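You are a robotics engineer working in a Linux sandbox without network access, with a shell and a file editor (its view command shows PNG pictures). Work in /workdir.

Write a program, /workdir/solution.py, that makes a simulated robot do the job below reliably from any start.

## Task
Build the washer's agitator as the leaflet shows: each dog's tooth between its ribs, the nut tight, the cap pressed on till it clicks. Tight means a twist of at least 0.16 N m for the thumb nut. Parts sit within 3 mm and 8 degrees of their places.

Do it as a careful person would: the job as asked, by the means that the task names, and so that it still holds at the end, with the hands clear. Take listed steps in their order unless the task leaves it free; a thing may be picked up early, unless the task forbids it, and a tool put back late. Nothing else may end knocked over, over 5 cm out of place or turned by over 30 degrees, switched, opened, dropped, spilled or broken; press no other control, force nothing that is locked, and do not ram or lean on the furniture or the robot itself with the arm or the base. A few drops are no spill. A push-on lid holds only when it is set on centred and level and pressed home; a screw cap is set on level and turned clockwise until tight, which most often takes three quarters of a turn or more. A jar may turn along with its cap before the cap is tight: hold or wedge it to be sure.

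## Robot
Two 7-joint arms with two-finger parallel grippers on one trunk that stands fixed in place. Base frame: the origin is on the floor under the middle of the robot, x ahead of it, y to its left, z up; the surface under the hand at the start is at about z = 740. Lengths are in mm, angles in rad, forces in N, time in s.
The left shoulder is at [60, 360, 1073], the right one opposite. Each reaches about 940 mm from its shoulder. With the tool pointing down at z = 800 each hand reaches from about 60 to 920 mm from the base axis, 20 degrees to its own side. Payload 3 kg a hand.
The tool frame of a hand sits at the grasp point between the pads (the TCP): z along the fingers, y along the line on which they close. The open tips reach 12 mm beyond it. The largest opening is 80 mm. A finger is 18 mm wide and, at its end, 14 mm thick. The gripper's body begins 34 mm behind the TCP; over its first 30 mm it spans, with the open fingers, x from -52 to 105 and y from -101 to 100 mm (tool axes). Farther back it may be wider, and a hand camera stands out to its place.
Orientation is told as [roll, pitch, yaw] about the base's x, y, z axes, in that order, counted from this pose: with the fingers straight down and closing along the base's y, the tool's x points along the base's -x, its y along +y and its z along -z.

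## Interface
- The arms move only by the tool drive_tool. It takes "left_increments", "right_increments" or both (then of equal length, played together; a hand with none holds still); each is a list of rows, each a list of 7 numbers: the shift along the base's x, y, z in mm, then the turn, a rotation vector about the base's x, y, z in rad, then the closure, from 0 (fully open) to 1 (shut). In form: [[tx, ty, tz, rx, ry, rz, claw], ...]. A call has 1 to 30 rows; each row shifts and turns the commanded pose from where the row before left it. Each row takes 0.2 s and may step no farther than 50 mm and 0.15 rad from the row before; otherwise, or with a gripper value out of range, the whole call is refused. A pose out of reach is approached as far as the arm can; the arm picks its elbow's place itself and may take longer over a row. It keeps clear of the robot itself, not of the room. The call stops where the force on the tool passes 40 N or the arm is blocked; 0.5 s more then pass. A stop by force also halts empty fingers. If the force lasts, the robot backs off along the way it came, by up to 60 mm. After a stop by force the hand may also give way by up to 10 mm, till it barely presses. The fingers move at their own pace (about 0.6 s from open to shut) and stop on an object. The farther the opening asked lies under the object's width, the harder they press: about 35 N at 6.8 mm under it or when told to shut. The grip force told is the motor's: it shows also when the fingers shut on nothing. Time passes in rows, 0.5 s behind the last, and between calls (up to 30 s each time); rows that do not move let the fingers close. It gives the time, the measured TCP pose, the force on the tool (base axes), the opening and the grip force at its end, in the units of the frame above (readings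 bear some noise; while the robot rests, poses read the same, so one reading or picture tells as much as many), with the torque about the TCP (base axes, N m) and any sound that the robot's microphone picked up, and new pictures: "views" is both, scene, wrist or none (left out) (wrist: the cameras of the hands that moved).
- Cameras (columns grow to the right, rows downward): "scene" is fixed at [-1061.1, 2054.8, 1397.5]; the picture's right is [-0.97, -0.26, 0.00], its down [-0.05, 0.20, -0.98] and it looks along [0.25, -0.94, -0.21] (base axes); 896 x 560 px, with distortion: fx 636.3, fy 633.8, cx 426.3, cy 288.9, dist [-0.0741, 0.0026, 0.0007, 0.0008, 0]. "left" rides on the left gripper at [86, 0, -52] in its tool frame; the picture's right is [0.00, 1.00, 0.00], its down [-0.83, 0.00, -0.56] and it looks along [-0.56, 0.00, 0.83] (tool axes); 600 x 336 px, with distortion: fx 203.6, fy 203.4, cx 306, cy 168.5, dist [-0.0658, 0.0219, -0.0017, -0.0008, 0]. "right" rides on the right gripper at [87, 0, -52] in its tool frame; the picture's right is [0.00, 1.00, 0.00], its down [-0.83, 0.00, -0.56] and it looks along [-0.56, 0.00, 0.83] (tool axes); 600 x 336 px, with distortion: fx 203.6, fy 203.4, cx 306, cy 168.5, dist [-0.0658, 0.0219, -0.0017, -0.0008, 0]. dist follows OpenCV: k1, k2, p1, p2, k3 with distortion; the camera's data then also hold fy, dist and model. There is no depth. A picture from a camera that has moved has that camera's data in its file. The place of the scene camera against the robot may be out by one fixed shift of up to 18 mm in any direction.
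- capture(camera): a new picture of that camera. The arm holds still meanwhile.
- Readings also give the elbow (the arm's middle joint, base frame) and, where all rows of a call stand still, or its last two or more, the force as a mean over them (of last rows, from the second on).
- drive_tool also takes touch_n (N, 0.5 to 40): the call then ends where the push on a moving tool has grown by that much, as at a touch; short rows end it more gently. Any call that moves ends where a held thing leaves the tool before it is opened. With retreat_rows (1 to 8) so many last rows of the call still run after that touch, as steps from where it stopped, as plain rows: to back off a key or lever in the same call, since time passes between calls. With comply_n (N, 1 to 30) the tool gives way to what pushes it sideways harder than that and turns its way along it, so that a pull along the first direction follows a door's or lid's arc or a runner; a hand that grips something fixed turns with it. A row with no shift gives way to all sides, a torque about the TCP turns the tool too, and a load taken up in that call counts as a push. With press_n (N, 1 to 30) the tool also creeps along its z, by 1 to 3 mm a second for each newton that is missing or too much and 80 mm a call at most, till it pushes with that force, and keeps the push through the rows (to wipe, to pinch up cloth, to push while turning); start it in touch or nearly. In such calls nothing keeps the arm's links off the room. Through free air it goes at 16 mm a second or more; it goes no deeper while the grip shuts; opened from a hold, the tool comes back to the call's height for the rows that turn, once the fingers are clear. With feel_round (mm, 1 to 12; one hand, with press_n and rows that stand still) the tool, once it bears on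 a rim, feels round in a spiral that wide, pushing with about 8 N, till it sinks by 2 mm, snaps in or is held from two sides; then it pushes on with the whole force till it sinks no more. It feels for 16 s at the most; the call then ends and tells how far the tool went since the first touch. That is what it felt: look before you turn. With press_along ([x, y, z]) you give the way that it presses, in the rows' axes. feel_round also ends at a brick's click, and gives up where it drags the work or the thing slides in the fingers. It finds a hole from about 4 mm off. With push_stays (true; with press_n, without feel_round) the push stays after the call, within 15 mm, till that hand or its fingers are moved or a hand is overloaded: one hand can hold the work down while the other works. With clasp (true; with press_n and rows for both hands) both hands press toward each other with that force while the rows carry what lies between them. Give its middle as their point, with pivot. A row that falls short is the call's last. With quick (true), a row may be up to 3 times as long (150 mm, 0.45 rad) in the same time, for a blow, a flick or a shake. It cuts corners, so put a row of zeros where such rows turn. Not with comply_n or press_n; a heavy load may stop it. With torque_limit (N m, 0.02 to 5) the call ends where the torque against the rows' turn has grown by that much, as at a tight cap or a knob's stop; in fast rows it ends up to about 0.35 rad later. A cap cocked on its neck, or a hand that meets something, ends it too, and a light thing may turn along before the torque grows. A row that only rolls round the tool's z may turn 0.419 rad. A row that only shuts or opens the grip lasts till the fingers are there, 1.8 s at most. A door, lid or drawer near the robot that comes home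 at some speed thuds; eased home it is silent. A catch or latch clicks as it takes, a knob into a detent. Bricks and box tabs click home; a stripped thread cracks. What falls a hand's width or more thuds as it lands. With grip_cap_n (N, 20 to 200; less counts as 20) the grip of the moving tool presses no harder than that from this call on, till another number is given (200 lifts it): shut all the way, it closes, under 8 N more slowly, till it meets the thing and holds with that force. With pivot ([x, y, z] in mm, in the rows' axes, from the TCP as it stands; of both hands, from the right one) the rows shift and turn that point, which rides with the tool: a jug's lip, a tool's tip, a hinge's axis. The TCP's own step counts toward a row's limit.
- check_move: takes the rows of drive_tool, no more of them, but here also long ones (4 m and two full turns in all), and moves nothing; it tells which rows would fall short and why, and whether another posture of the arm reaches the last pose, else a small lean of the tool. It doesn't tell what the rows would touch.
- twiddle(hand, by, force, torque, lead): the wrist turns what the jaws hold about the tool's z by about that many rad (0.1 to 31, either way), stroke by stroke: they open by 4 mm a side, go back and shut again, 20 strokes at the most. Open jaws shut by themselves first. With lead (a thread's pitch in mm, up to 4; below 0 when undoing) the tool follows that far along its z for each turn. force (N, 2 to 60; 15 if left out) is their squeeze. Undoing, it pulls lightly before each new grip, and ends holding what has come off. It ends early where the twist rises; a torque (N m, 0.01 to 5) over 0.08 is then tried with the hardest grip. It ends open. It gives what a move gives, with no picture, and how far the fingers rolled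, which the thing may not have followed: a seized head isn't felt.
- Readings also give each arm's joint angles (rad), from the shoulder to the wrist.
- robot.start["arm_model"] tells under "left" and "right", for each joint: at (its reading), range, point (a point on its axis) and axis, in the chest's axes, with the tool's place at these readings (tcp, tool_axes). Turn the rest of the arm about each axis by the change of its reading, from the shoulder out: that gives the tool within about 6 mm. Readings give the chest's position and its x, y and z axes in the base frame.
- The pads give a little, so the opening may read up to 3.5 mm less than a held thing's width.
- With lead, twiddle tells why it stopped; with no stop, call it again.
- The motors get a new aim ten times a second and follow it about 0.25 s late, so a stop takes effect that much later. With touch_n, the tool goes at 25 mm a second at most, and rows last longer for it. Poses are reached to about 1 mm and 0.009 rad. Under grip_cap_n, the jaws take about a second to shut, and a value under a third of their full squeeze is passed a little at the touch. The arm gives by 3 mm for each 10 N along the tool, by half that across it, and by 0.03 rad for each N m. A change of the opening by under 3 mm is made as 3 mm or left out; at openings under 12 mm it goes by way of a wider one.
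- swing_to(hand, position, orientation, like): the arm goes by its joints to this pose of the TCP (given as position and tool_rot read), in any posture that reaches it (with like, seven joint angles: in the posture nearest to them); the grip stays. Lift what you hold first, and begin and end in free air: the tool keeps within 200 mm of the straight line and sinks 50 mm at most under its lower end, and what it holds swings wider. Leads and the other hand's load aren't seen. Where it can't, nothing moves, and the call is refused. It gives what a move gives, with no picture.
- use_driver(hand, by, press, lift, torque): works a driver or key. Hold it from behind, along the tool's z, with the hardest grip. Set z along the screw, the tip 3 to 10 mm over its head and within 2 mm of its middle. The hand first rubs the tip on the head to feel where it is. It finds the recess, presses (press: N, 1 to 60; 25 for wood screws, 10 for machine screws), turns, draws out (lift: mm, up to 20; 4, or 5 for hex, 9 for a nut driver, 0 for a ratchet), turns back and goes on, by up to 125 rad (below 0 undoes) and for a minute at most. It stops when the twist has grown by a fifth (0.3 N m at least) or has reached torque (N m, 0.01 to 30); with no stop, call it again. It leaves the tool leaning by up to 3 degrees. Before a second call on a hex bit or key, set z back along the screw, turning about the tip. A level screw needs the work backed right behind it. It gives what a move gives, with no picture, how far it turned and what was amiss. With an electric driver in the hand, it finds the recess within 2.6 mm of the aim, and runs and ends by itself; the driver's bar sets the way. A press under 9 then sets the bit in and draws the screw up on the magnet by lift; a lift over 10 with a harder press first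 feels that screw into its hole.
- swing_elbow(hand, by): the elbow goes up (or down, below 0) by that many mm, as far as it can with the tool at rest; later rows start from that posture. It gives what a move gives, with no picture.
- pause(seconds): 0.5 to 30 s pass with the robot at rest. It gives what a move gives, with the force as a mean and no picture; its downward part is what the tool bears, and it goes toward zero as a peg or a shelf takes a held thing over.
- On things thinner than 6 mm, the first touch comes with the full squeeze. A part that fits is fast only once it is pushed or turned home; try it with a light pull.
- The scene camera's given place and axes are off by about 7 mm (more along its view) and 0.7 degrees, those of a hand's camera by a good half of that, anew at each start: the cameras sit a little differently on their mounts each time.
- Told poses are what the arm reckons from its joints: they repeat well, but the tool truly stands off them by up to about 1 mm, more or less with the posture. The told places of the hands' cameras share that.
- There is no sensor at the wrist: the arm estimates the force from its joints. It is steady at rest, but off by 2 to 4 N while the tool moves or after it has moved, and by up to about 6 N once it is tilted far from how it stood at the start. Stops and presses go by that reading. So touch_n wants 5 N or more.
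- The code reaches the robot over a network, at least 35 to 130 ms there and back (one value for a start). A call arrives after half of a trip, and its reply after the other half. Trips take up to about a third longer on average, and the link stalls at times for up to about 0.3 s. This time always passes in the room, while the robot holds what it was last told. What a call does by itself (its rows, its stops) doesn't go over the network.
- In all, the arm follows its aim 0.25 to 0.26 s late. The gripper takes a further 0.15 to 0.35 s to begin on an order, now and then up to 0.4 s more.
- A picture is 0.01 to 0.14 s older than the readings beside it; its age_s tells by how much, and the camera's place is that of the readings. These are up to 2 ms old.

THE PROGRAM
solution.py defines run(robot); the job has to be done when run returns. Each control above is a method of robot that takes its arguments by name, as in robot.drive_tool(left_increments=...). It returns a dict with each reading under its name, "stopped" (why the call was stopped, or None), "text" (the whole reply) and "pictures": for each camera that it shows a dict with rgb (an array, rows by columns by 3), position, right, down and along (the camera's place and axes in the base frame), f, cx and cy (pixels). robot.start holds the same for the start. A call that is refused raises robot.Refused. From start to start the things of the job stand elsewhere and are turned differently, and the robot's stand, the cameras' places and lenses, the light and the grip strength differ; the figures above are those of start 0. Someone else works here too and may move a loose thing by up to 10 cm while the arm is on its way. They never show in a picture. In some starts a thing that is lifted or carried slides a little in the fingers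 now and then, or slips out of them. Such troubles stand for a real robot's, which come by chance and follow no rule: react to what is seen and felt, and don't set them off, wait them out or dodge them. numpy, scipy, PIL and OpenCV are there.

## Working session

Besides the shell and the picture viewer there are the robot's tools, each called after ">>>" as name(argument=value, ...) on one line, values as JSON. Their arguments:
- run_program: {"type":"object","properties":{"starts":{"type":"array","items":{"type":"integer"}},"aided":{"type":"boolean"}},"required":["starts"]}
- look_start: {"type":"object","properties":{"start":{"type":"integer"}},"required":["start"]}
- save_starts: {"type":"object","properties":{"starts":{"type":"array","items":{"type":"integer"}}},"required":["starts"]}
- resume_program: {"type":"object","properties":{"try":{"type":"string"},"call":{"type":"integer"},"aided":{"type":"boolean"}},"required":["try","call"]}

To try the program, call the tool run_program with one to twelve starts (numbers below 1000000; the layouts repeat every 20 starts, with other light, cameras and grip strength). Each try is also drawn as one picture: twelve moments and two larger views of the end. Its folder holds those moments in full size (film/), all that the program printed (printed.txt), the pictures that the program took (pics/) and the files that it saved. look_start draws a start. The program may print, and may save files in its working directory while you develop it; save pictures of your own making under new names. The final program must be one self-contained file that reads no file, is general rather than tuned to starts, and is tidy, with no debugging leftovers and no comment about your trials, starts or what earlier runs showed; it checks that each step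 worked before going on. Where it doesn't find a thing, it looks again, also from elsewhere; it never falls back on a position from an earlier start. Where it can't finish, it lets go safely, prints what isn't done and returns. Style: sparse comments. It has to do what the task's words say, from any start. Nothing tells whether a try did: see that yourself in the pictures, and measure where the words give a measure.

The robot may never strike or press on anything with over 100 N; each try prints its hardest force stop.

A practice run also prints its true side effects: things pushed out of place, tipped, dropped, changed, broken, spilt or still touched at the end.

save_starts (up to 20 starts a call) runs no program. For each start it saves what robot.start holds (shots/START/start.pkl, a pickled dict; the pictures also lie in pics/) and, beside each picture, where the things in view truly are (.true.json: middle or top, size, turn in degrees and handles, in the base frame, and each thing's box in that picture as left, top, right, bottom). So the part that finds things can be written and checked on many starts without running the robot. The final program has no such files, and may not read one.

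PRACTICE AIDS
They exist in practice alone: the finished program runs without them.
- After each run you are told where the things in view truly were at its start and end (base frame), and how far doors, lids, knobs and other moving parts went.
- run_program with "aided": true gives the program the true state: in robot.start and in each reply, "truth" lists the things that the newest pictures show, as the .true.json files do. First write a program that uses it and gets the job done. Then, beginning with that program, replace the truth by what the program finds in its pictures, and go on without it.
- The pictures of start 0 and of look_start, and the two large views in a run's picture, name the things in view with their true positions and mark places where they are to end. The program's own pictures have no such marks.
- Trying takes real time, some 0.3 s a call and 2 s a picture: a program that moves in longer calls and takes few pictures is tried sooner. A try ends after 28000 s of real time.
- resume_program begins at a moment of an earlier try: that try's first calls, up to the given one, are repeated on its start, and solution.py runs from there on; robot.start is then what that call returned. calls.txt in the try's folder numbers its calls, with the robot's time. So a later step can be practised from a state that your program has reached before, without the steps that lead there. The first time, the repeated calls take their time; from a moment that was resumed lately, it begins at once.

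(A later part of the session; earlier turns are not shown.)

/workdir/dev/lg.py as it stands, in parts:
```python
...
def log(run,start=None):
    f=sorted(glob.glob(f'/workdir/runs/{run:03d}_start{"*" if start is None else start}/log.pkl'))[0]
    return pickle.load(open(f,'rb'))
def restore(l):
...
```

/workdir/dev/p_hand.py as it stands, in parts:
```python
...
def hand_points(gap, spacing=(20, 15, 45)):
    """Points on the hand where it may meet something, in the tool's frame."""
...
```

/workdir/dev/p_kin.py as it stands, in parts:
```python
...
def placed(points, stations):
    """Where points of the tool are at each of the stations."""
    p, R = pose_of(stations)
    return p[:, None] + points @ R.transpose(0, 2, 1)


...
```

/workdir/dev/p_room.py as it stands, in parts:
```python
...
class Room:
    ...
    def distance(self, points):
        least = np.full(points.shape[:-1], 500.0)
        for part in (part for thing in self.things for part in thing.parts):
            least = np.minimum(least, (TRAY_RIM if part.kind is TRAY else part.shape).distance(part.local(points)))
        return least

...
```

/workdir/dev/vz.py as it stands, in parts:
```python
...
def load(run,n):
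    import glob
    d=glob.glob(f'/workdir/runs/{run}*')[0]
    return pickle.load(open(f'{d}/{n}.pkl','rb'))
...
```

```bash
cd /workdir/dev; cat ed.py lg.py cs.py dry.py t23.py; ls ../runs | tail -30; cat dv.py | head -70
```

```text
def sub(f,a,b):
    s=open(f).read(); assert s.count(a)==1,(f,a,s.count(a)); open(f,'w').write(s.replace(a,b))
def block(f,a,b,new):
    s=open(f).read(); assert s.count(a)==1,(f,a,s.count(a)); i=s.index(a); j=s.index(b,i+len(a)) if b else len(s); open(f,'w').write(s[:i]+new+s[j:])
from dv import *
exec(open(DEV+'p_hand.py').read()); exec(open(DEV+'p_job.py').read())
def note(*a): pass
KNAME={k.name:k for k in KINDS}
def log(run,start=None):
    f=sorted(glob.glob(f'/workdir/runs/{run:03d}_start{"*" if start is None else start}/log.pkl'))[0]
    return pickle.load(open(f,'rb'))
def restore(l):
    cam=Camera(); cam.mount=l['mount'].copy(); cam.wood=l['wood']; cam.doubt=0.7 if l['mount'].any() else 7
    sh=shot(l,cam); things=[]
    for parts in l['room']:
        T=[Thing(KNAME[n],p,R) for n,p,R in parts]; T[0].riders=[t for t in T[1:] if t.kind is not DOG]; things.append(T[0])
        for t in T[1:]:
            if t.kind is DOG: part_of(T[0],CAM).riders.append(t)
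    held=l['grip'] and Thing(KNAME[l['grip'][0]],l['tcp']+l['R']@l['grip'][1],l['R']@l['grip'][2])
    return sh,Room(things),held
def pic(l,scale=1.3,extra=(),dots=True):
    sh,room,held=restore(l)
    return full(sh,(room.things+[held]*bool(held)+list(extra)) if dots else [],scale)
from am import AM
class Fake:
    Refused=KeyError
    def __init__(s,l):
        e=Rotation.from_matrix(l['R']@DOWNWARD).as_euler('xyz')
        s.start={'arm_model':AM,'chest position':[0,0,1073.],'text':'','stopped':None}
        for k in('left','right'): s.start.update({k+'_position':l['tcp'],k+'_tool_rot':e,k+'_finger_gap':l['gap'],k+'_wrist_force':[0,0,0],k+'_joint angles':l['q']})
    def check_move(s,**k): return {'text':'ok'}
def builder(l):
    b=Builder(Fake(l)); sh,b.room,held=restore(l); h=b.hands[l['side']=='right']; h.camera=sh.camera; h.closure=1-l['gap']/80
    if held: h.hold(held); h.closure=1
    return b,h
def terms(c,q,room):
    p,R,points,J=c.forward(q); elbow,wrist=points[:,3],points[:,5]
    links=np.stack([p-140*R[...,2],points[:,6],wrist,(3*wrist+elbow)/4,(wrist+elbow)/2],1)
    return dict(q=q[0],lim=np.minimum(q-c.low,c.high-q).min(),sv=np.linalg.svd(J,compute_uv=False)[0,-1].round(2),elbow=elbow[0].round(),links=room.distance(links)[0].round())
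from lg import *
CASES=[]
for f in sorted(glob.glob('/workdir/runs/*/cases.pkl')):
    L=pickle.load(open(f.replace('cases','log'),'rb'))
    for name,first,mid,last,t,at in pickle.load(open(f,'rb')):
        if last-mid<2 or any(c['t']['centre']==t['centre'] for c in CASES): continue
        CASES.append(dict(run=f.split('/')[-2],kind=KN[name],far=L[first:mid],near=L[mid:last],t=t,at=at,c=np.array(t['centre'],float)))
def crop(l,c,half=45,size=190,things=()):
    sh=restore(l)[0]; uv=sh.project(c); s=size/2/half
    im=cv2.warpAffine(l['rgb'][...,::-1],np.array([[s,0,size/2-s*uv[0]],[0,s,size/2-s*uv[1]]]),(size,size),flags=cv2.INTER_CUBIC)
    im=np.clip(im*1.25,0,255).astype(np.uint8)
    for t in things:
        for a in (sh.project(sh.outline(t,restore(l)[1].things)[0])-uv)*s+size/2: cv2.circle(im,(int(a[0]*16),int(a[1]*16)),12,(0,255,0),-1,cv2.LINE_AA,4)
    return cv2.rotate(im,cv2.ROTATE_180)
def half(c): return max(30,c['kind'].body.size*c['kind'].bulk*0.8)
if __name__=='__main__':
    ims=[]
    for i,c in enumerate(CASES):
        print(i,c['run'],c['kind'].name,c['t']['tilt'],len(c['far']),len(c['near']),end='; ')
        ims+=[crop(c['near'][k],c['c'],half(c)) for k in (0,1)]
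    grid(ims,8)
from lg import *
import json,time,sys
class Sim:
    Refused=KeyError
    def __init__(s):
        s.c={k:Chain(AM[k],np.array([0,0,1073.])) for k in('left','right')}; s.q={k:s.c[k].at[None].copy() for k in s.c}; s.cmd={k:[a[0] for a in s.c[k].forward(s.q[k])[:2]] for k in s.c}
        s.start={'arm_model':AM,'chest position':[0,0,1073.],**s.reply()}; s.t=0
    def reply(s,text=''):
        r={'text':text,'stopped':None}
        for k in s.c:
            p,R=[a[0] for a in s.c[k].forward(s.q[k])[:2]]
            r.update({k+'_position':p,k+'_tool_rot':Rotation.from_matrix(R@DOWNWARD).as_euler('xyz'),k+'_finger_gap':40,k+'_joint angles':s.q[k][0]})
        return r
    def play(s,k,rows):
        q=s.q[k]; p,R=s.cmd[k]; ok=True
        for r in rows:
            n=int(max(np.linalg.norm(r[:3])/60,np.linalg.norm(r[3:6])/.3))+1
            for i in range(n):
                p=p+np.array(r[:3])/n; R=turn(np.array(r[3:6])/n)@R; q,g=s.c[k].inverse(q,p[None],R[None],4); ok&=g[0]
        return q,[p,R],ok
    def drive_tool(s,**kw):
        k='left' if 'left_increments' in kw else 'right'; rows=kw[k+'_increments']; s.t+=.2*len(rows)+.5
        s.q[k],s.cmd[k],ok=s.play(k,rows); return s.reply('' if ok else 'out of reach')
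    def check_move(s,**kw):
        k='left' if 'left_increments' in kw else 'right'; return {'text':'' if s.play(k,kw[k+'_increments'])[2] else 'fall short'}
    def swing_to(s,hand,position,like,orientation):
        s.q[hand]=np.array([like]); s.cmd[hand]=[a[0] for a in s.c[hand].forward(s.q[hand])[:2]]; s.t+=6; return s.reply()
def layout(n,rng):
    T={}
    for cam in('scene','left','right'):
        J=json.load(open(f'/workdir/shots/{n}/pics/000_{cam}.true.json'))
        for t in J if isinstance(J,list) else J['things']: T[t['name'],tuple(t['centre'])]=t
    things=[tthing(t) for t in T.values() if t['name'].split()[-1] in KN]
    for t in things:
        if t.kind in(BASE,CAM,DOG): t.put(t.p,spin(rng.uniform(0,7)))
    return Room(things)
EV=[]
_sw=Hand.swing
def swing(s,*a): EV.append('SWING-held' if s.grip else 'sw'); _sw(s,*a)
Hand.swing=swing
def note(*a): EV.append(a[0])
def dry(n,seed):
    rng=np.random.default_rng(seed); sim=Sim(); b=Builder(sim); b.room=layout(n,rng); EV.clear(); t0=time.time()
    for step in STEPS:
        if not b.room.all(step.kind) or step.kind is DOG and not [p for p in b.base.parts if p.kind is CAM]: continue
        part=b.room.all(step.kind)[0]; EV.append('|'+step.kind.name[-3:])
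        try:
            h=b.call(part.p[1]); R=b.approach(h,step,part); h.closure=1-step.opening/80; part.put(part.p,R); h.settle(carrying(step.grip,part.p,R)); b.room=b.room.without(part); h.closure=1; h.hold(part)
            D,cr=b.descents(step,h.grip); k=h.begin(D,b.room,cr); seat=b.seats(step)[k]; h.settle(D[k,1]); h.settle(D[k,2]); EV.append('%.0f'%math.degrees(wrap(h.aim[3]))) if step.kind is DOG else 0
            e=h.chain.ease(h.joints[None],b.room)[0]
            if e<0.1: EV.append('e%.2f'%e)
            h.jaws(step.opening); part_of(b.base,step.host).riders.append(seated(step,b.base,(seat[0],np.eye(3) if step.kind is CAM else seat[1]))); h.rise()
        except Upset as u:
            EV.append('UPSET '+str(u)+str(part.p[:2].round())); b.room=b.room.without(part); h.jaws(40); h.aim=h.station
            if step.kind is not DOG: break
    if any(k in ' '.join(EV) for k in('UPSET','held','e0','only')): print(n,seed,b.base.p[:2],'%.0fs cpu%.0f'%(sim.t,time.time()-t0),' '.join(EV),flush=True)
if __name__=='__main__':
    for n in range(int(sys.argv[1]),20,2): dry(n,int(sys.argv[2])*100+n)
from lg import *
L=log(27,4)
sh,room,_=restore(L[41]); print([(t.p.round(),round(math.degrees(t.yaw))) for t in restore(L[40])[1].all(DOG)])
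T=min((tthing(t) for t in L[41]['truth'] if t['name'].endswith('dog')),key=lambda t:np.linalg.norm(t.p[:2]-[455,167])); print(T.p,math.degrees(T.yaw))
print(sh.match(T),room.stand(sh,T,(5,3,2,1.5)),sh.match(T),sh.read(sh.likeness(DOG),T.world(DOG.body.skin(.8))).mean(), np.median(sh.read(sh.tint,T.world(DOG.body.skin(.5))),0)-sh.camera.wood)
print(room.search(sh,Thing(DOG,np.zeros(3),np.eye(3))))
from cs import crop
l2=dict(L[41],rgb=np.repeat((sh.likeness(DOG)*200).astype(np.uint8)[...,None],3,2))
grid([crop(L[41],T.p,20,300,[T]),crop(l2,T.p,20,300)],2)
b,h=builder(L[82]); step=STEPS[2]; D,cr=b.descents(step,step.grip); print(D)
for hh in b.hands:
  for st in D[0]:
    q,o=hh.chain.postures(st[None]); e=hh.chain.ease(q,b.room) if len(q) else []
    print(hh.side,len(q),np.sort(e)[-3:], terms(hh.chain,q[[np.argmax(e)]],b.room) if len(q) else '')
022_start1
022_start2
022_start3
022_start4
022_start5
022_start6
022_start7
022_start8
023_start4
024_start1
025_start1
025_start2
025_start3
025_start4
025_start5
025_start7
025_start8
025_start9
026_start0
026_start11
026_start12
026_start14
026_start17
026_start6
027_start0
027_start12
027_start14
027_start17
027_start4
027_start8
import sys,os
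DEV='/workdir/dev/'
exec(''.join(open(DEV+f).read() for f in ('p_kin.py','p_shape.py','p_shot.py','p_room.py')))
import pickle
from ds import *
import vz
from vz import grid
np.set_printoptions(precision=3,suppress=True,linewidth=170)
def shot(l,cam): return Shot(l,cam,(l['tcp'],l['R']),l['gap'])
def tthing(t):
    k=t['name'].split()[-1]; yaw=rad(t['yaw']); p=np.array(t['centre'][:2]+[t['foot_top_z'][0]],float)
    if k=='dog': yaw+=QUARTER; p-=6*heading(yaw)
    if k=='tray': yaw+=QUARTER
    if k=='leaflet': yaw+=QUARTER; p-=95*heading(yaw)
    return Thing(KN[k],p,spin(yaw))
KN={k.name.split()[-1]:k for k in KINDS}
PERIOD=dict(base=QUARTER,cam=QUARTER,tray=math.pi,dog=2*math.pi,leaflet=2*math.pi)
def error(t,truth):
    k=t.kind.name.split()[-1]
    c=[tthing(a) for a in truth if a['name'].split()[-1]==k]
    if not c: return np.full(4,999.)
    b=min(c,key=lambda b:np.linalg.norm(b.p-t.p))
    return np.r_[t.p-b.p,np.degrees(wrap(t.yaw-b.yaw,PERIOD[k])) if k in PERIOD else 0]
def overlay(sh,things,size=600,half=None,gain=1.2,others=(),dots=True,reach=None):
    o=[sh.outline(t,[*things,*others]) for t in things]
    P=np.vstack([a[0] for a in o]); N=np.vstack([a[1] for a in o])
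    uv=sh.project(P) if len(P) else np.array([[0,0],[600,336.]])
    c=(uv.max(0)+uv.min(0))/2; half=half or (uv.max(0)-uv.min(0)).max()/2+6; s=size/2/half
    im=cv2.warpAffine(sh.picture['rgb'][...,::-1],np.array([[s,0,size/2-s*c[0]],[0,s,size/2-s*c[1]]]),(size,size),flags=cv2.INTER_CUBIC)
    im=np.clip(im*gain,0,255).astype(np.uint8)
    if dots:
        for a in (uv-c)*s+size/2: cv2.circle(im,(int(a[0]*16),int(a[1]*16)),16,(0,255,0),-1,cv2.LINE_AA,4)
    if reach and len(P):
        off,cl=sh.edges(P,N,reach)
        for a,w in zip((uv+N*off[:,None]-c)*s+size/2,cl):
            if w>0.1: cv2.circle(im,(int(a[0]*16),int(a[1]*16)),16,(0,0,255),-1,cv2.LINE_AA,4)
    return cv2.rotate(im,cv2.ROTATE_180)
def plane(sh,o,u,v,ur,vr,res=0.25,tick=10,gain=1.3):
    a=np.arange(ur[0],ur[1],res); b=np.arange(vr[1],vr[0],-res)
    X=np.array(o)+a[None,:,None]*np.array(u)+b[:,None,None]*np.array(v)
    im=sample(sh.picture['rgb'][...,::-1].copy(),sh.project(X))
    im=np.clip(im*gain,0,255).astype(np.uint8)
    if tick:
        ov=im.copy()
        for t in range(int(np.ceil(ur[0]/tick))*tick,int(ur[1]),tick):
            x=int((t-ur[0])/res); cv2.line(ov,(x,0),(x,im.shape[0]),(0,0,255) if t==0 else (0,255,0),1)
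            for i in (im,ov): cv2.putText(i,str(t),(x+1,10),0,0.35,(255,0,0))
        for t in range(int(np.ceil(vr[0]/tick))*tick,int(vr[1]),tick):
            y=int((vr[1]-t)/res); cv2.line(ov,(0,y),(im.shape[1],y),(0,0,255) if t==0 else (0,255,0),1)
            for i in (im,ov): cv2.putText(i,str(t),(0,y-1),0,0.35,(255,0,0))
        im=cv2.addWeighted(im,0.75,ov,0.25,0)
    return im
def calib(s,side):
    cam=Camera(); shots=[shot(l,cam) for l in get(s,'base',side)]
    b=tthing(true(s,'base'))
    fit(shots,[b],[20,20,1,0,0,0.2],(12,10,8,6,4,3,2,2,1.5),calibrate=True)
    return cam,b
def full(sh,things,scale=1,like=None):
    im=sh.picture['rgb'][...,::-1].copy()
    if like is not None: im=(im*(0.35+0.65*sh.likeness(like)[...,None])).astype(np.uint8)
    im=cv2.resize(im,None,fx=scale,fy=scale,interpolation=cv2.INTER_CUBIC)
    for t in things:
        for a in (sh.project(sh.outline(t,things)[0])+.5)*scale: 
            if 0<=a[1]<im.shape[0] and 0<=a[0]<im.shape[1]: im[int(a[1]),int(a[0])]=(0,255,0)
    return cv2.rotate(im,cv2.ROTATE_180)
```

```bash
cd /workdir/runs/027_start4; ls; grep -n -B7 -A3 "did not get through" notes.txt | cut -c1-230 | head -80; head -5 calls.txt | cut -c1-300
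```

```text
calls.txt
film
film.png
log.pkl
notes.txt
pics
printed.txt
solution.py
197-2103 #224 swing right 
198-2117 #225 swing right 
199-2121 #225 swing right 
200-2123 #225 swing right 
201-2123 #225 no view [621.7 -17.5 773.2] 180 10
202-2174 #230 swing right 
203-2178 #230 TEXT ['stopped in row 12 (right hand): the force on the tool passed its limit at 40 N (the readings are from after the stop); the commanded pose is now the measured one']
204:2178 #230 UPSET the right hand did not get through: stopped in row 12 (right hand): the force on the tool passed its limit at 40 N (the readings are from after the stop); the commanded pose is now the measured one
205-2182 #231 no view [835. -22. 740.] 0 20
206-2182 #231 no view [835. -22. 740.] -90 20
207-2182 #231 no view [835. -22. 740.] 90 20
--
247-2394 #244 swing right 
248-2398 #244 swing right 
249-2400 #244 swing right 
250-2414 #245 swing right 
251-2416 #245 swing right 
252-2418 #245 swing right 
253-2421 #245 TEXT ['stopped in row 14 (right hand): the force on the tool passed its limit at 43 N (the readings are from after the stop); the commanded pose is now the measured one']
254:2421 #245 UPSET the right hand did not get through: stopped in row 14 (right hand): the force on the tool passed its limit at 43 N (the readings are from after the stop); the commanded pose is now the measured one
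255-2426 #246 no view [835. -22. 740.] 0 20
256-2426 #246 no view [835. -22. 740.] -90 20
257-2426 #246 no view [835. -22. 740.] 90 20
--
310-2740 #264 swing right 
311-2744 #264 swing right 
312-2756 #265 swing right 
313-2761 #265 swing right 
314-2762 #265 swing right 
315-2762 #265 no view [621.7 -17.5 773.2] 180 10
316-2774 #266 TEXT ['left hand out of reach, approached as far as the arm can: row 3 (row 3: the arm is stretched; short by 38.0 mm and 0.0 rad)']
317:2774 #266 UPSET the left hand did not get through: out of reach
318-2777 #266 TEXT ['left hand out of reach, approached as far as the arm can: row 1 (row 1: the arm is stretched; short by 34.0 mm and 0.0 rad)']
319:2777 #266 UPSET the left hand did not get through: out of reach
320-2779 #266 TEXT ['left hand out of reach, approached as far as the arm can: row 1 (row 1: the arm is stretched; short by 33.0 mm and 0.0 rad)']
321:2779 #266 UPSET the left hand did not get through: out of reach
322-2781 #266 TEXT ['left hand out of reach, approached as far as the arm can: row 1 (row 1: the arm is stretched; short by 31.0 mm and 0.0 rad)']
323:2781 #266 UPSET the left hand did not get through: out of reach
324-2783 #266 TEXT ['left hand out of reach, approached as far as the arm can: row 1 (row 1: the arm is stretched; short by 31.0 mm and 0.0 rad)']
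325:2783 #266 UPSET the left hand did not get through: out of reach
326-2785 #266 TEXT ['left hand out of reach, approached as far as the arm can: row 1 (row 1: the arm is stretched; short by 34.0 mm and 0.0 rad)']
327:2785 #266 UPSET the left hand did not get through: out of reach
328-2787 #266 TEXT ['left hand out of reach, approached as far as the arm can: row 1 (row 1: the arm is stretched; short by 33.0 mm and 0.0 rad)']
329:2787 #266 UPSET the left hand did not get through: out of reach
330-2789 #266 TEXT ['left hand out of reach, approached as far as the arm can: row 1 (row 1: the arm is stretched; short by 32.0 mm and 0.0 rad)']
331:2789 #266 UPSET the left hand did not get through: out of reach
332-2791 #266 TEXT ['left hand out of reach, approached as far as the arm can: row 1 (row 1: the arm is stretched; short by 37.0 mm and 0.0 rad)']
333-2793 #266 TEXT ['left hand out of reach, approached as far as the arm can: row 1 (row 1: the arm is stretched; short by 30.0 mm and 0.0 rad)']
1 0.3 s check_move
2 2.5 s drive_tool
3 2.6 s check_move
4 4.4 s drive_tool
5 5.2 s drive_tool
```

```bash
cd /workdir/runs/027_start4; sed -n 178,262p notes.txt | cut -c1-200; awk '$2>2160 && $2<2184' calls.txt | cut -c1-150; cat printed.txt | cut -c1-1500
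```

```text
1976 #215 swing right 
1980 #216 no view [ 834.2 -128.3  869. ] 0 10
1992 #216 swing right 
2006 #217 swing right 
2016 #218 swing right 
2020 #219 examine [ 851.5 -159.8  897.8] None None
2020 #219 no view [ 859.2 -165.8  894. ] 0 10
2020 #219 no view [ 859.2 -165.8  894. ] -90 10
2020 #219 no view [ 859.2 -165.8  894. ] 90 10
2048 #223 hunt [630. 220. 740.] tray[549. 214.] tray[ 559. -323.] base[585. -57.] cap[ 498. -399.] leaf[764. -80.]
2063 #223 swing right 
2067 #223 swing right 
2069 #223 swing right 
2081 #224 swing right 
2085 #224 swing right 
2087 #224 swing right 
2087 #224 no view [621.7 -17.5 773.2] -90 10
2095 #224 swing right 
2099 #224 swing right 
2103 #224 swing right 
2117 #225 swing right 
2121 #225 swing right 
2123 #225 swing right 
2123 #225 no view [621.7 -17.5 773.2] 180 10
2174 #230 swing right 
2178 #230 TEXT ['stopped in row 12 (right hand): the force on the tool passed its limit at 40 N (the readings are from after the stop); the commanded pose is now the measured one']
2178 #230 UPSET the right hand did not get through: stopped in row 12 (right hand): the force on the tool passed its limit at 40 N (the readings are from after the stop); the commanded pose is now the
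2182 #231 no view [835. -22. 740.] 0 20
2182 #231 no view [835. -22. 740.] -90 20
2182 #231 no view [835. -22. 740.] 90 20
2182 #231 hunt [835. -22. 740.] tray[549. 214.] tray[ 559. -323.] base[584. -55.] cap[ 498. -399.] leaf[764. -80.]
2197 #234 hunt [630.   0. 740.] tray[550. 217.] tray[ 561. -323.] base[585. -55.] cap[ 499. -399.] leaf[764. -80.]
2197 #234 no view [805.  -20.8 848.2] 0 10
2204 #235 no view [805.  -20.8 848.2] 90 10
2207 #236 examine [845.3 -60.9 879.9] None None
2215 #236 no view [784.2  12.5 794. ] 0 10
2231 #237 swing left 
2236 #237 swing left 
2240 #237 swing left 
2240 #237 no view [784.2  12.5 794. ] 90 10
2252 #237 swing left 
2256 #238 examine [807.2   1.1 831.4] None None
2280 #239 swing right 
2281 #239 swing right 
2286 #239 swing right 
2286 #239 no view [ 800.8 -195.8  785.7] -90 10
2293 #239 swing right 
2297 #239 swing right 
2299 #239 swing right 
2299 #239 no view [ 800.8 -195.8  785.7] 90 10
2305 #239 swing right 
2309 #239 swing right 
2311 #239 swing right 
2311 #239 no view [ 800.8 -195.8  785.7] 180 10
2328 #242 hunt [ 630. -220.  740.] tray[550. 217.] tray[ 560. -323.] base[585. -54.] cap[ 498. -399.] leaf[764. -80.]
2328 #242 no view [ 834.2 -128.3  864.8] 0 10
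2344 #243 swing right 
2348 #243 swing right 
2350 #243 swing right 
2350 #243 no view [ 834.2 -128.3  864.8] 90 10
2354 #244 no view [ 825.8 -228.3  835.7] 0 10
2366 #244 swing right 
2367 #244 swing right 
2374 #244 swing right 
2374 #244 no view [ 825.8 -228.3  835.7] -90 10
2382 #244 swing right 
2386 #244 swing right 
2388 #244 swing right 
2388 #244 no view [ 825.8 -228.3  835.7] 90 10
2394 #244 swing right 
2398 #244 swing right 
2400 #244 swing right 
2414 #245 swing right 
2416 #245 swing right 
2418 #245 swing right 
2421 #245 TEXT ['stopped in row 14 (right hand): the force on the tool passed its limit at 43 N (the readings are from after the stop); the commanded pose is now the measured one']
2421 #245 UPSET the right hand did not get through: stopped in row 14 (right hand): the force on the tool passed its limit at 43 N (the readings are from after the stop); the commanded pose is now the
2426 #246 no view [835. -22. 740.] 0 20
2426 #246 no view [835. -22. 740.] -90 20
2426 #246 no view [835. -22. 740.] 90 20
2426 #246 hunt [835. -22. 740.] tray[550. 217.] tray[ 560. -323.] base[584. -55.] cap[ 498. -399.] leaf[764. -80.]
2439 #249 hunt [630.   0. 740.] tray[550. 216.] tray[ 560. -323.] base[585. -55.] cap[ 498. -401.] leaf[764. -80.]
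2445 #249 no view [784.2  12.5 794. ] 0 10
2461 #250 swing left 
2467 #250 swing left 
1093 2160.4 s drive_tool
1094 2160.7 s check_move
1095 2166.9 s drive_tool
1096 2167.7 s drive_tool
1097 2168.1 s check_move
1098 2169.4 s check_move
1099 2172.4 s drive_tool
1100 2174.3 s swing_to
1101 2174.6 s check_move
1102 2177.7 s drive_tool
1103 2179.1 s drive_tool
1104 2179.3 s check_move
1105 2181.6 s drive_tool
1106 2182.4 s drive_tool
1107 2183.4 s check_move
#41 dog is not where it was; #72 left arm finds no way; #82 left arm finds no way; #202 e is no room for the fingers at the thumb nut; #230 right hand did not get through: stopped in row 12 (right; #245 right hand did not get through: stopped in row 14 (right; #266 left hand did not get through: out of reach; #266 left hand did not get through: out of reach; #266 left hand did not get through: out of reach; #266 left hand did not get through: out of reach; #266 left hand did not get through: out of reach; #266 left hand did not get through: out of reach; #266 left hand did not get through: out of reach; #266 left hand did not get through: out of reach; Stopped, as the left hand did not get through: out of reach. Not done: thumb nut, cap.
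On clearing the hands: the left hand did not get through: out of reach.
On clearing the hands: the left hand did not get through: out of reach.
cpu 573
```

```bash
cd /workdir; cat > solution.py <<'E'
import pickle
def run(robot):
    s=robot.start
    print(s['text'][:1200])
    r=robot.capture(camera='scene'); r2=robot.capture(camera='right')
    pickle.dump((s,r,r2),open('st.pkl','wb'))
E
```

```text
(no output)
```

>>> resume_program(try="027_start4", call=1102, aided=true)

```text
start 4: the program ran to its end; ended at 2178 s after 2 calls; force stops 1, the hardest at 40 N; side effects: agit nut is still touched; picture: runs/028_start4/film.png
truly, at the start (base frame, mm): agitator base middle [585.0, -55.0, 841.0], turned -3.0 degrees; thrust ring middle [635.0, 156.0, 748.0], turned -89.0 degrees; ratchet cam middle [624.0, 261.0, 753.0], turned -89.0 degrees; ratchet dog middle [460.0, 246.0, 753.0], turned -79.0 degrees; ratchet dog middle [461.0, 168.0, 753.0], turned -104.0 degrees; ratchet dog middle [530.0, 244.0, 753.0], turned -97.0 degrees; ratchet dog middle [531.0, 172.0, 753.0], turned -69.0 degrees; spiral auger middle [619.0, -314.0, 796.0], turned -83.0 degrees; bronze bearing middle [475.0, -257.0, 748.0], turned -83.0 degrees; thumb nut middle [459.0, -327.0, 751.0], turned -83.0 degrees; agitator cap middle [499.0, -398.0, 767.0], turned -83.0 degrees; blue ratchet tray middle [550.0, 215.0, 746.0], turned -89.0 degrees; blue auger tray middle [559.0, -322.0, 746.0], turned -83.0 degrees
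truly, at the end (base frame, mm): agitator base middle [585.0, -55.0, 841.0], turned -3.0 degrees; thrust ring middle [585.0, -54.0, 823.0], turned -91.0 degrees; ratchet cam middle [585.0, -55.0, 837.0], turned 177.0 degrees; ratchet dog middle [610.0, -73.0, 843.0], turned -52.0 degrees; ratchet dog middle [567.0, -79.0, 843.0], turned -137.0 degrees; ratchet dog middle [561.0, -36.0, 846.0], turned 143.0 degrees; ratchet dog middle [604.0, -30.0, 843.0], turned 41.0 degrees; spiral auger middle [585.0, -54.0, 868.0], turned -30.0 degrees; bronze bearing middle [585.0, -55.0, 924.0], turned -83.0 degrees; agitator cap middle [499.0, -398.0, 767.0], turned -83.0 degrees; blue ratchet tray middle [550.0, 215.0, 746.0], turned -89.0 degrees; agitator leaflet middle [859.0, -76.0, 873.0], turned -88.0 degrees; blue auger tray middle [559.0, -322.0, 746.0], turned -83.0 degrees
time_s: 2177.7
left_position: [449.9, 432.0, 1300.5]
left_tool_rot: [0.0, -0.002, -2.792]
left_wrist_force: [-2.0, 0.8, -0.5]
left_ft_torque: [-0.1, -0.23, -0.12]
left_finger_gap: 36.0
left_grip_force: 0.0
left_joint angles: [-0.396, -0.468, 0.154, 1.944, 0.07, 1.662, -3.047]
left_elbow: [1.1, 321.2, 1391.9]
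right_position: [553.6, -11.1, 915.9]
right_tool_rot: [-0.007, 0.166, -1.225]
right_wrist_force: [-1.5, -1.7, 1.7]
right_ft_torque: [0.16, -0.03, -0.24]
right_finger_gap: 11.9
right_grip_force: 0.1
right_joint angles: [0.787, 0.361, -0.211, 2.025, 0.346, 0.759, 1.564]
right_elbow: [204.1, -239.9, 1340.0]
right joints allow a turn about the tool's z of: [0.524, -6.109]
chest position: [-0.0, 0.2, 1073.1]
chest axes: [[1.0, 0.0, 0.0001], [0.0, 1.0, 0.0], [-0.0001, 0.0, 1.0]]
stops so far: 1, the hardest at 40 N
stopped in row 12 (right hand): the force on the tool passed its limit at 40 N (the readings are from after the stop); the commanded pose is now the measured one
```

```bash
cd /workdir/dev; ls ../runs/028_start4 ../runs/028_start4/pics | head -20; cat > t24.py <<'E'
from lg import *
s,r,r2=pickle.load(open('/workdir/runs/028_start4/st.pkl','rb'))
im=r['pictures']['scene']['rgb'][...,::-1]; cv2.imwrite('/tmp/s.png',im)
P=r['pictures']['scene']; d=np.array([560,-20,920.])-P['position']; u=int(P['cx']+P['f']*(d@P['right'])/(d@P['along'])); v=int(P['cy']+P['f']*(d@P['down'])/(d@P['along']))
a=cv2.resize(im[v-90:v+60,u-75:u+75],(500,500),interpolation=cv2.INTER_CUBIC)
b=cv2.rotate(cv2.resize(r2['pictures']['right']['rgb'][...,::-1],(893,500)),cv2.ROTATE_180)
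cv2.imwrite('/tmp/a.png',np.hstack([a,b]))
L=log(27,4); sh,room,_=restore(L[230]); print([(p.kind.name,p.p.round()) for t in room.things for p in t.parts])
st=np.array([553.6,-11.1,915.9,-1.225,0.166]); 
for pts in (hand_points(11.9),hand_points(11.9,(5,5,5))):
    d=room.distance(placed(pts,st[None]))[0]; k=d.argmin(); print(d[k],pts[k])
E
export OMP_NUM_THREADS=1 OPENBLAS_NUM_THREADS=1; python t24.py
```

```text
../runs/028_start4:
calls.txt
film
film.png
pics
printed.txt
solution.py
st.pkl

../runs/028_start4/pics:
1172_scene.json
1172_scene.png
1173_right.json
1173_right.png
[('tray', array([549., 214., 740.])), ('tray', array([ 559., -323.,  740.])), ('base', array([585., -57., 740.])), ('thrust ring', array([585., -57., 819.])), ('cam', array([585., -57., 828.])), ('dog', array([562., -77., 834.])), ('dog', array([607., -36., 834.])), ('dog', array([564., -34., 834.])), ('dog', array([605., -79., 834.])), ('auger', array([585., -57., 815.])), ('bearing', array([585., -57., 920.])), ('cap', array([ 498., -399.,  744.])), ('leaflet', array([764., -80., 742.]))]
9.675262451171875 [-52.  16. -46.]
9.675262451171875 [-52.     11.429 -46.   ]
```

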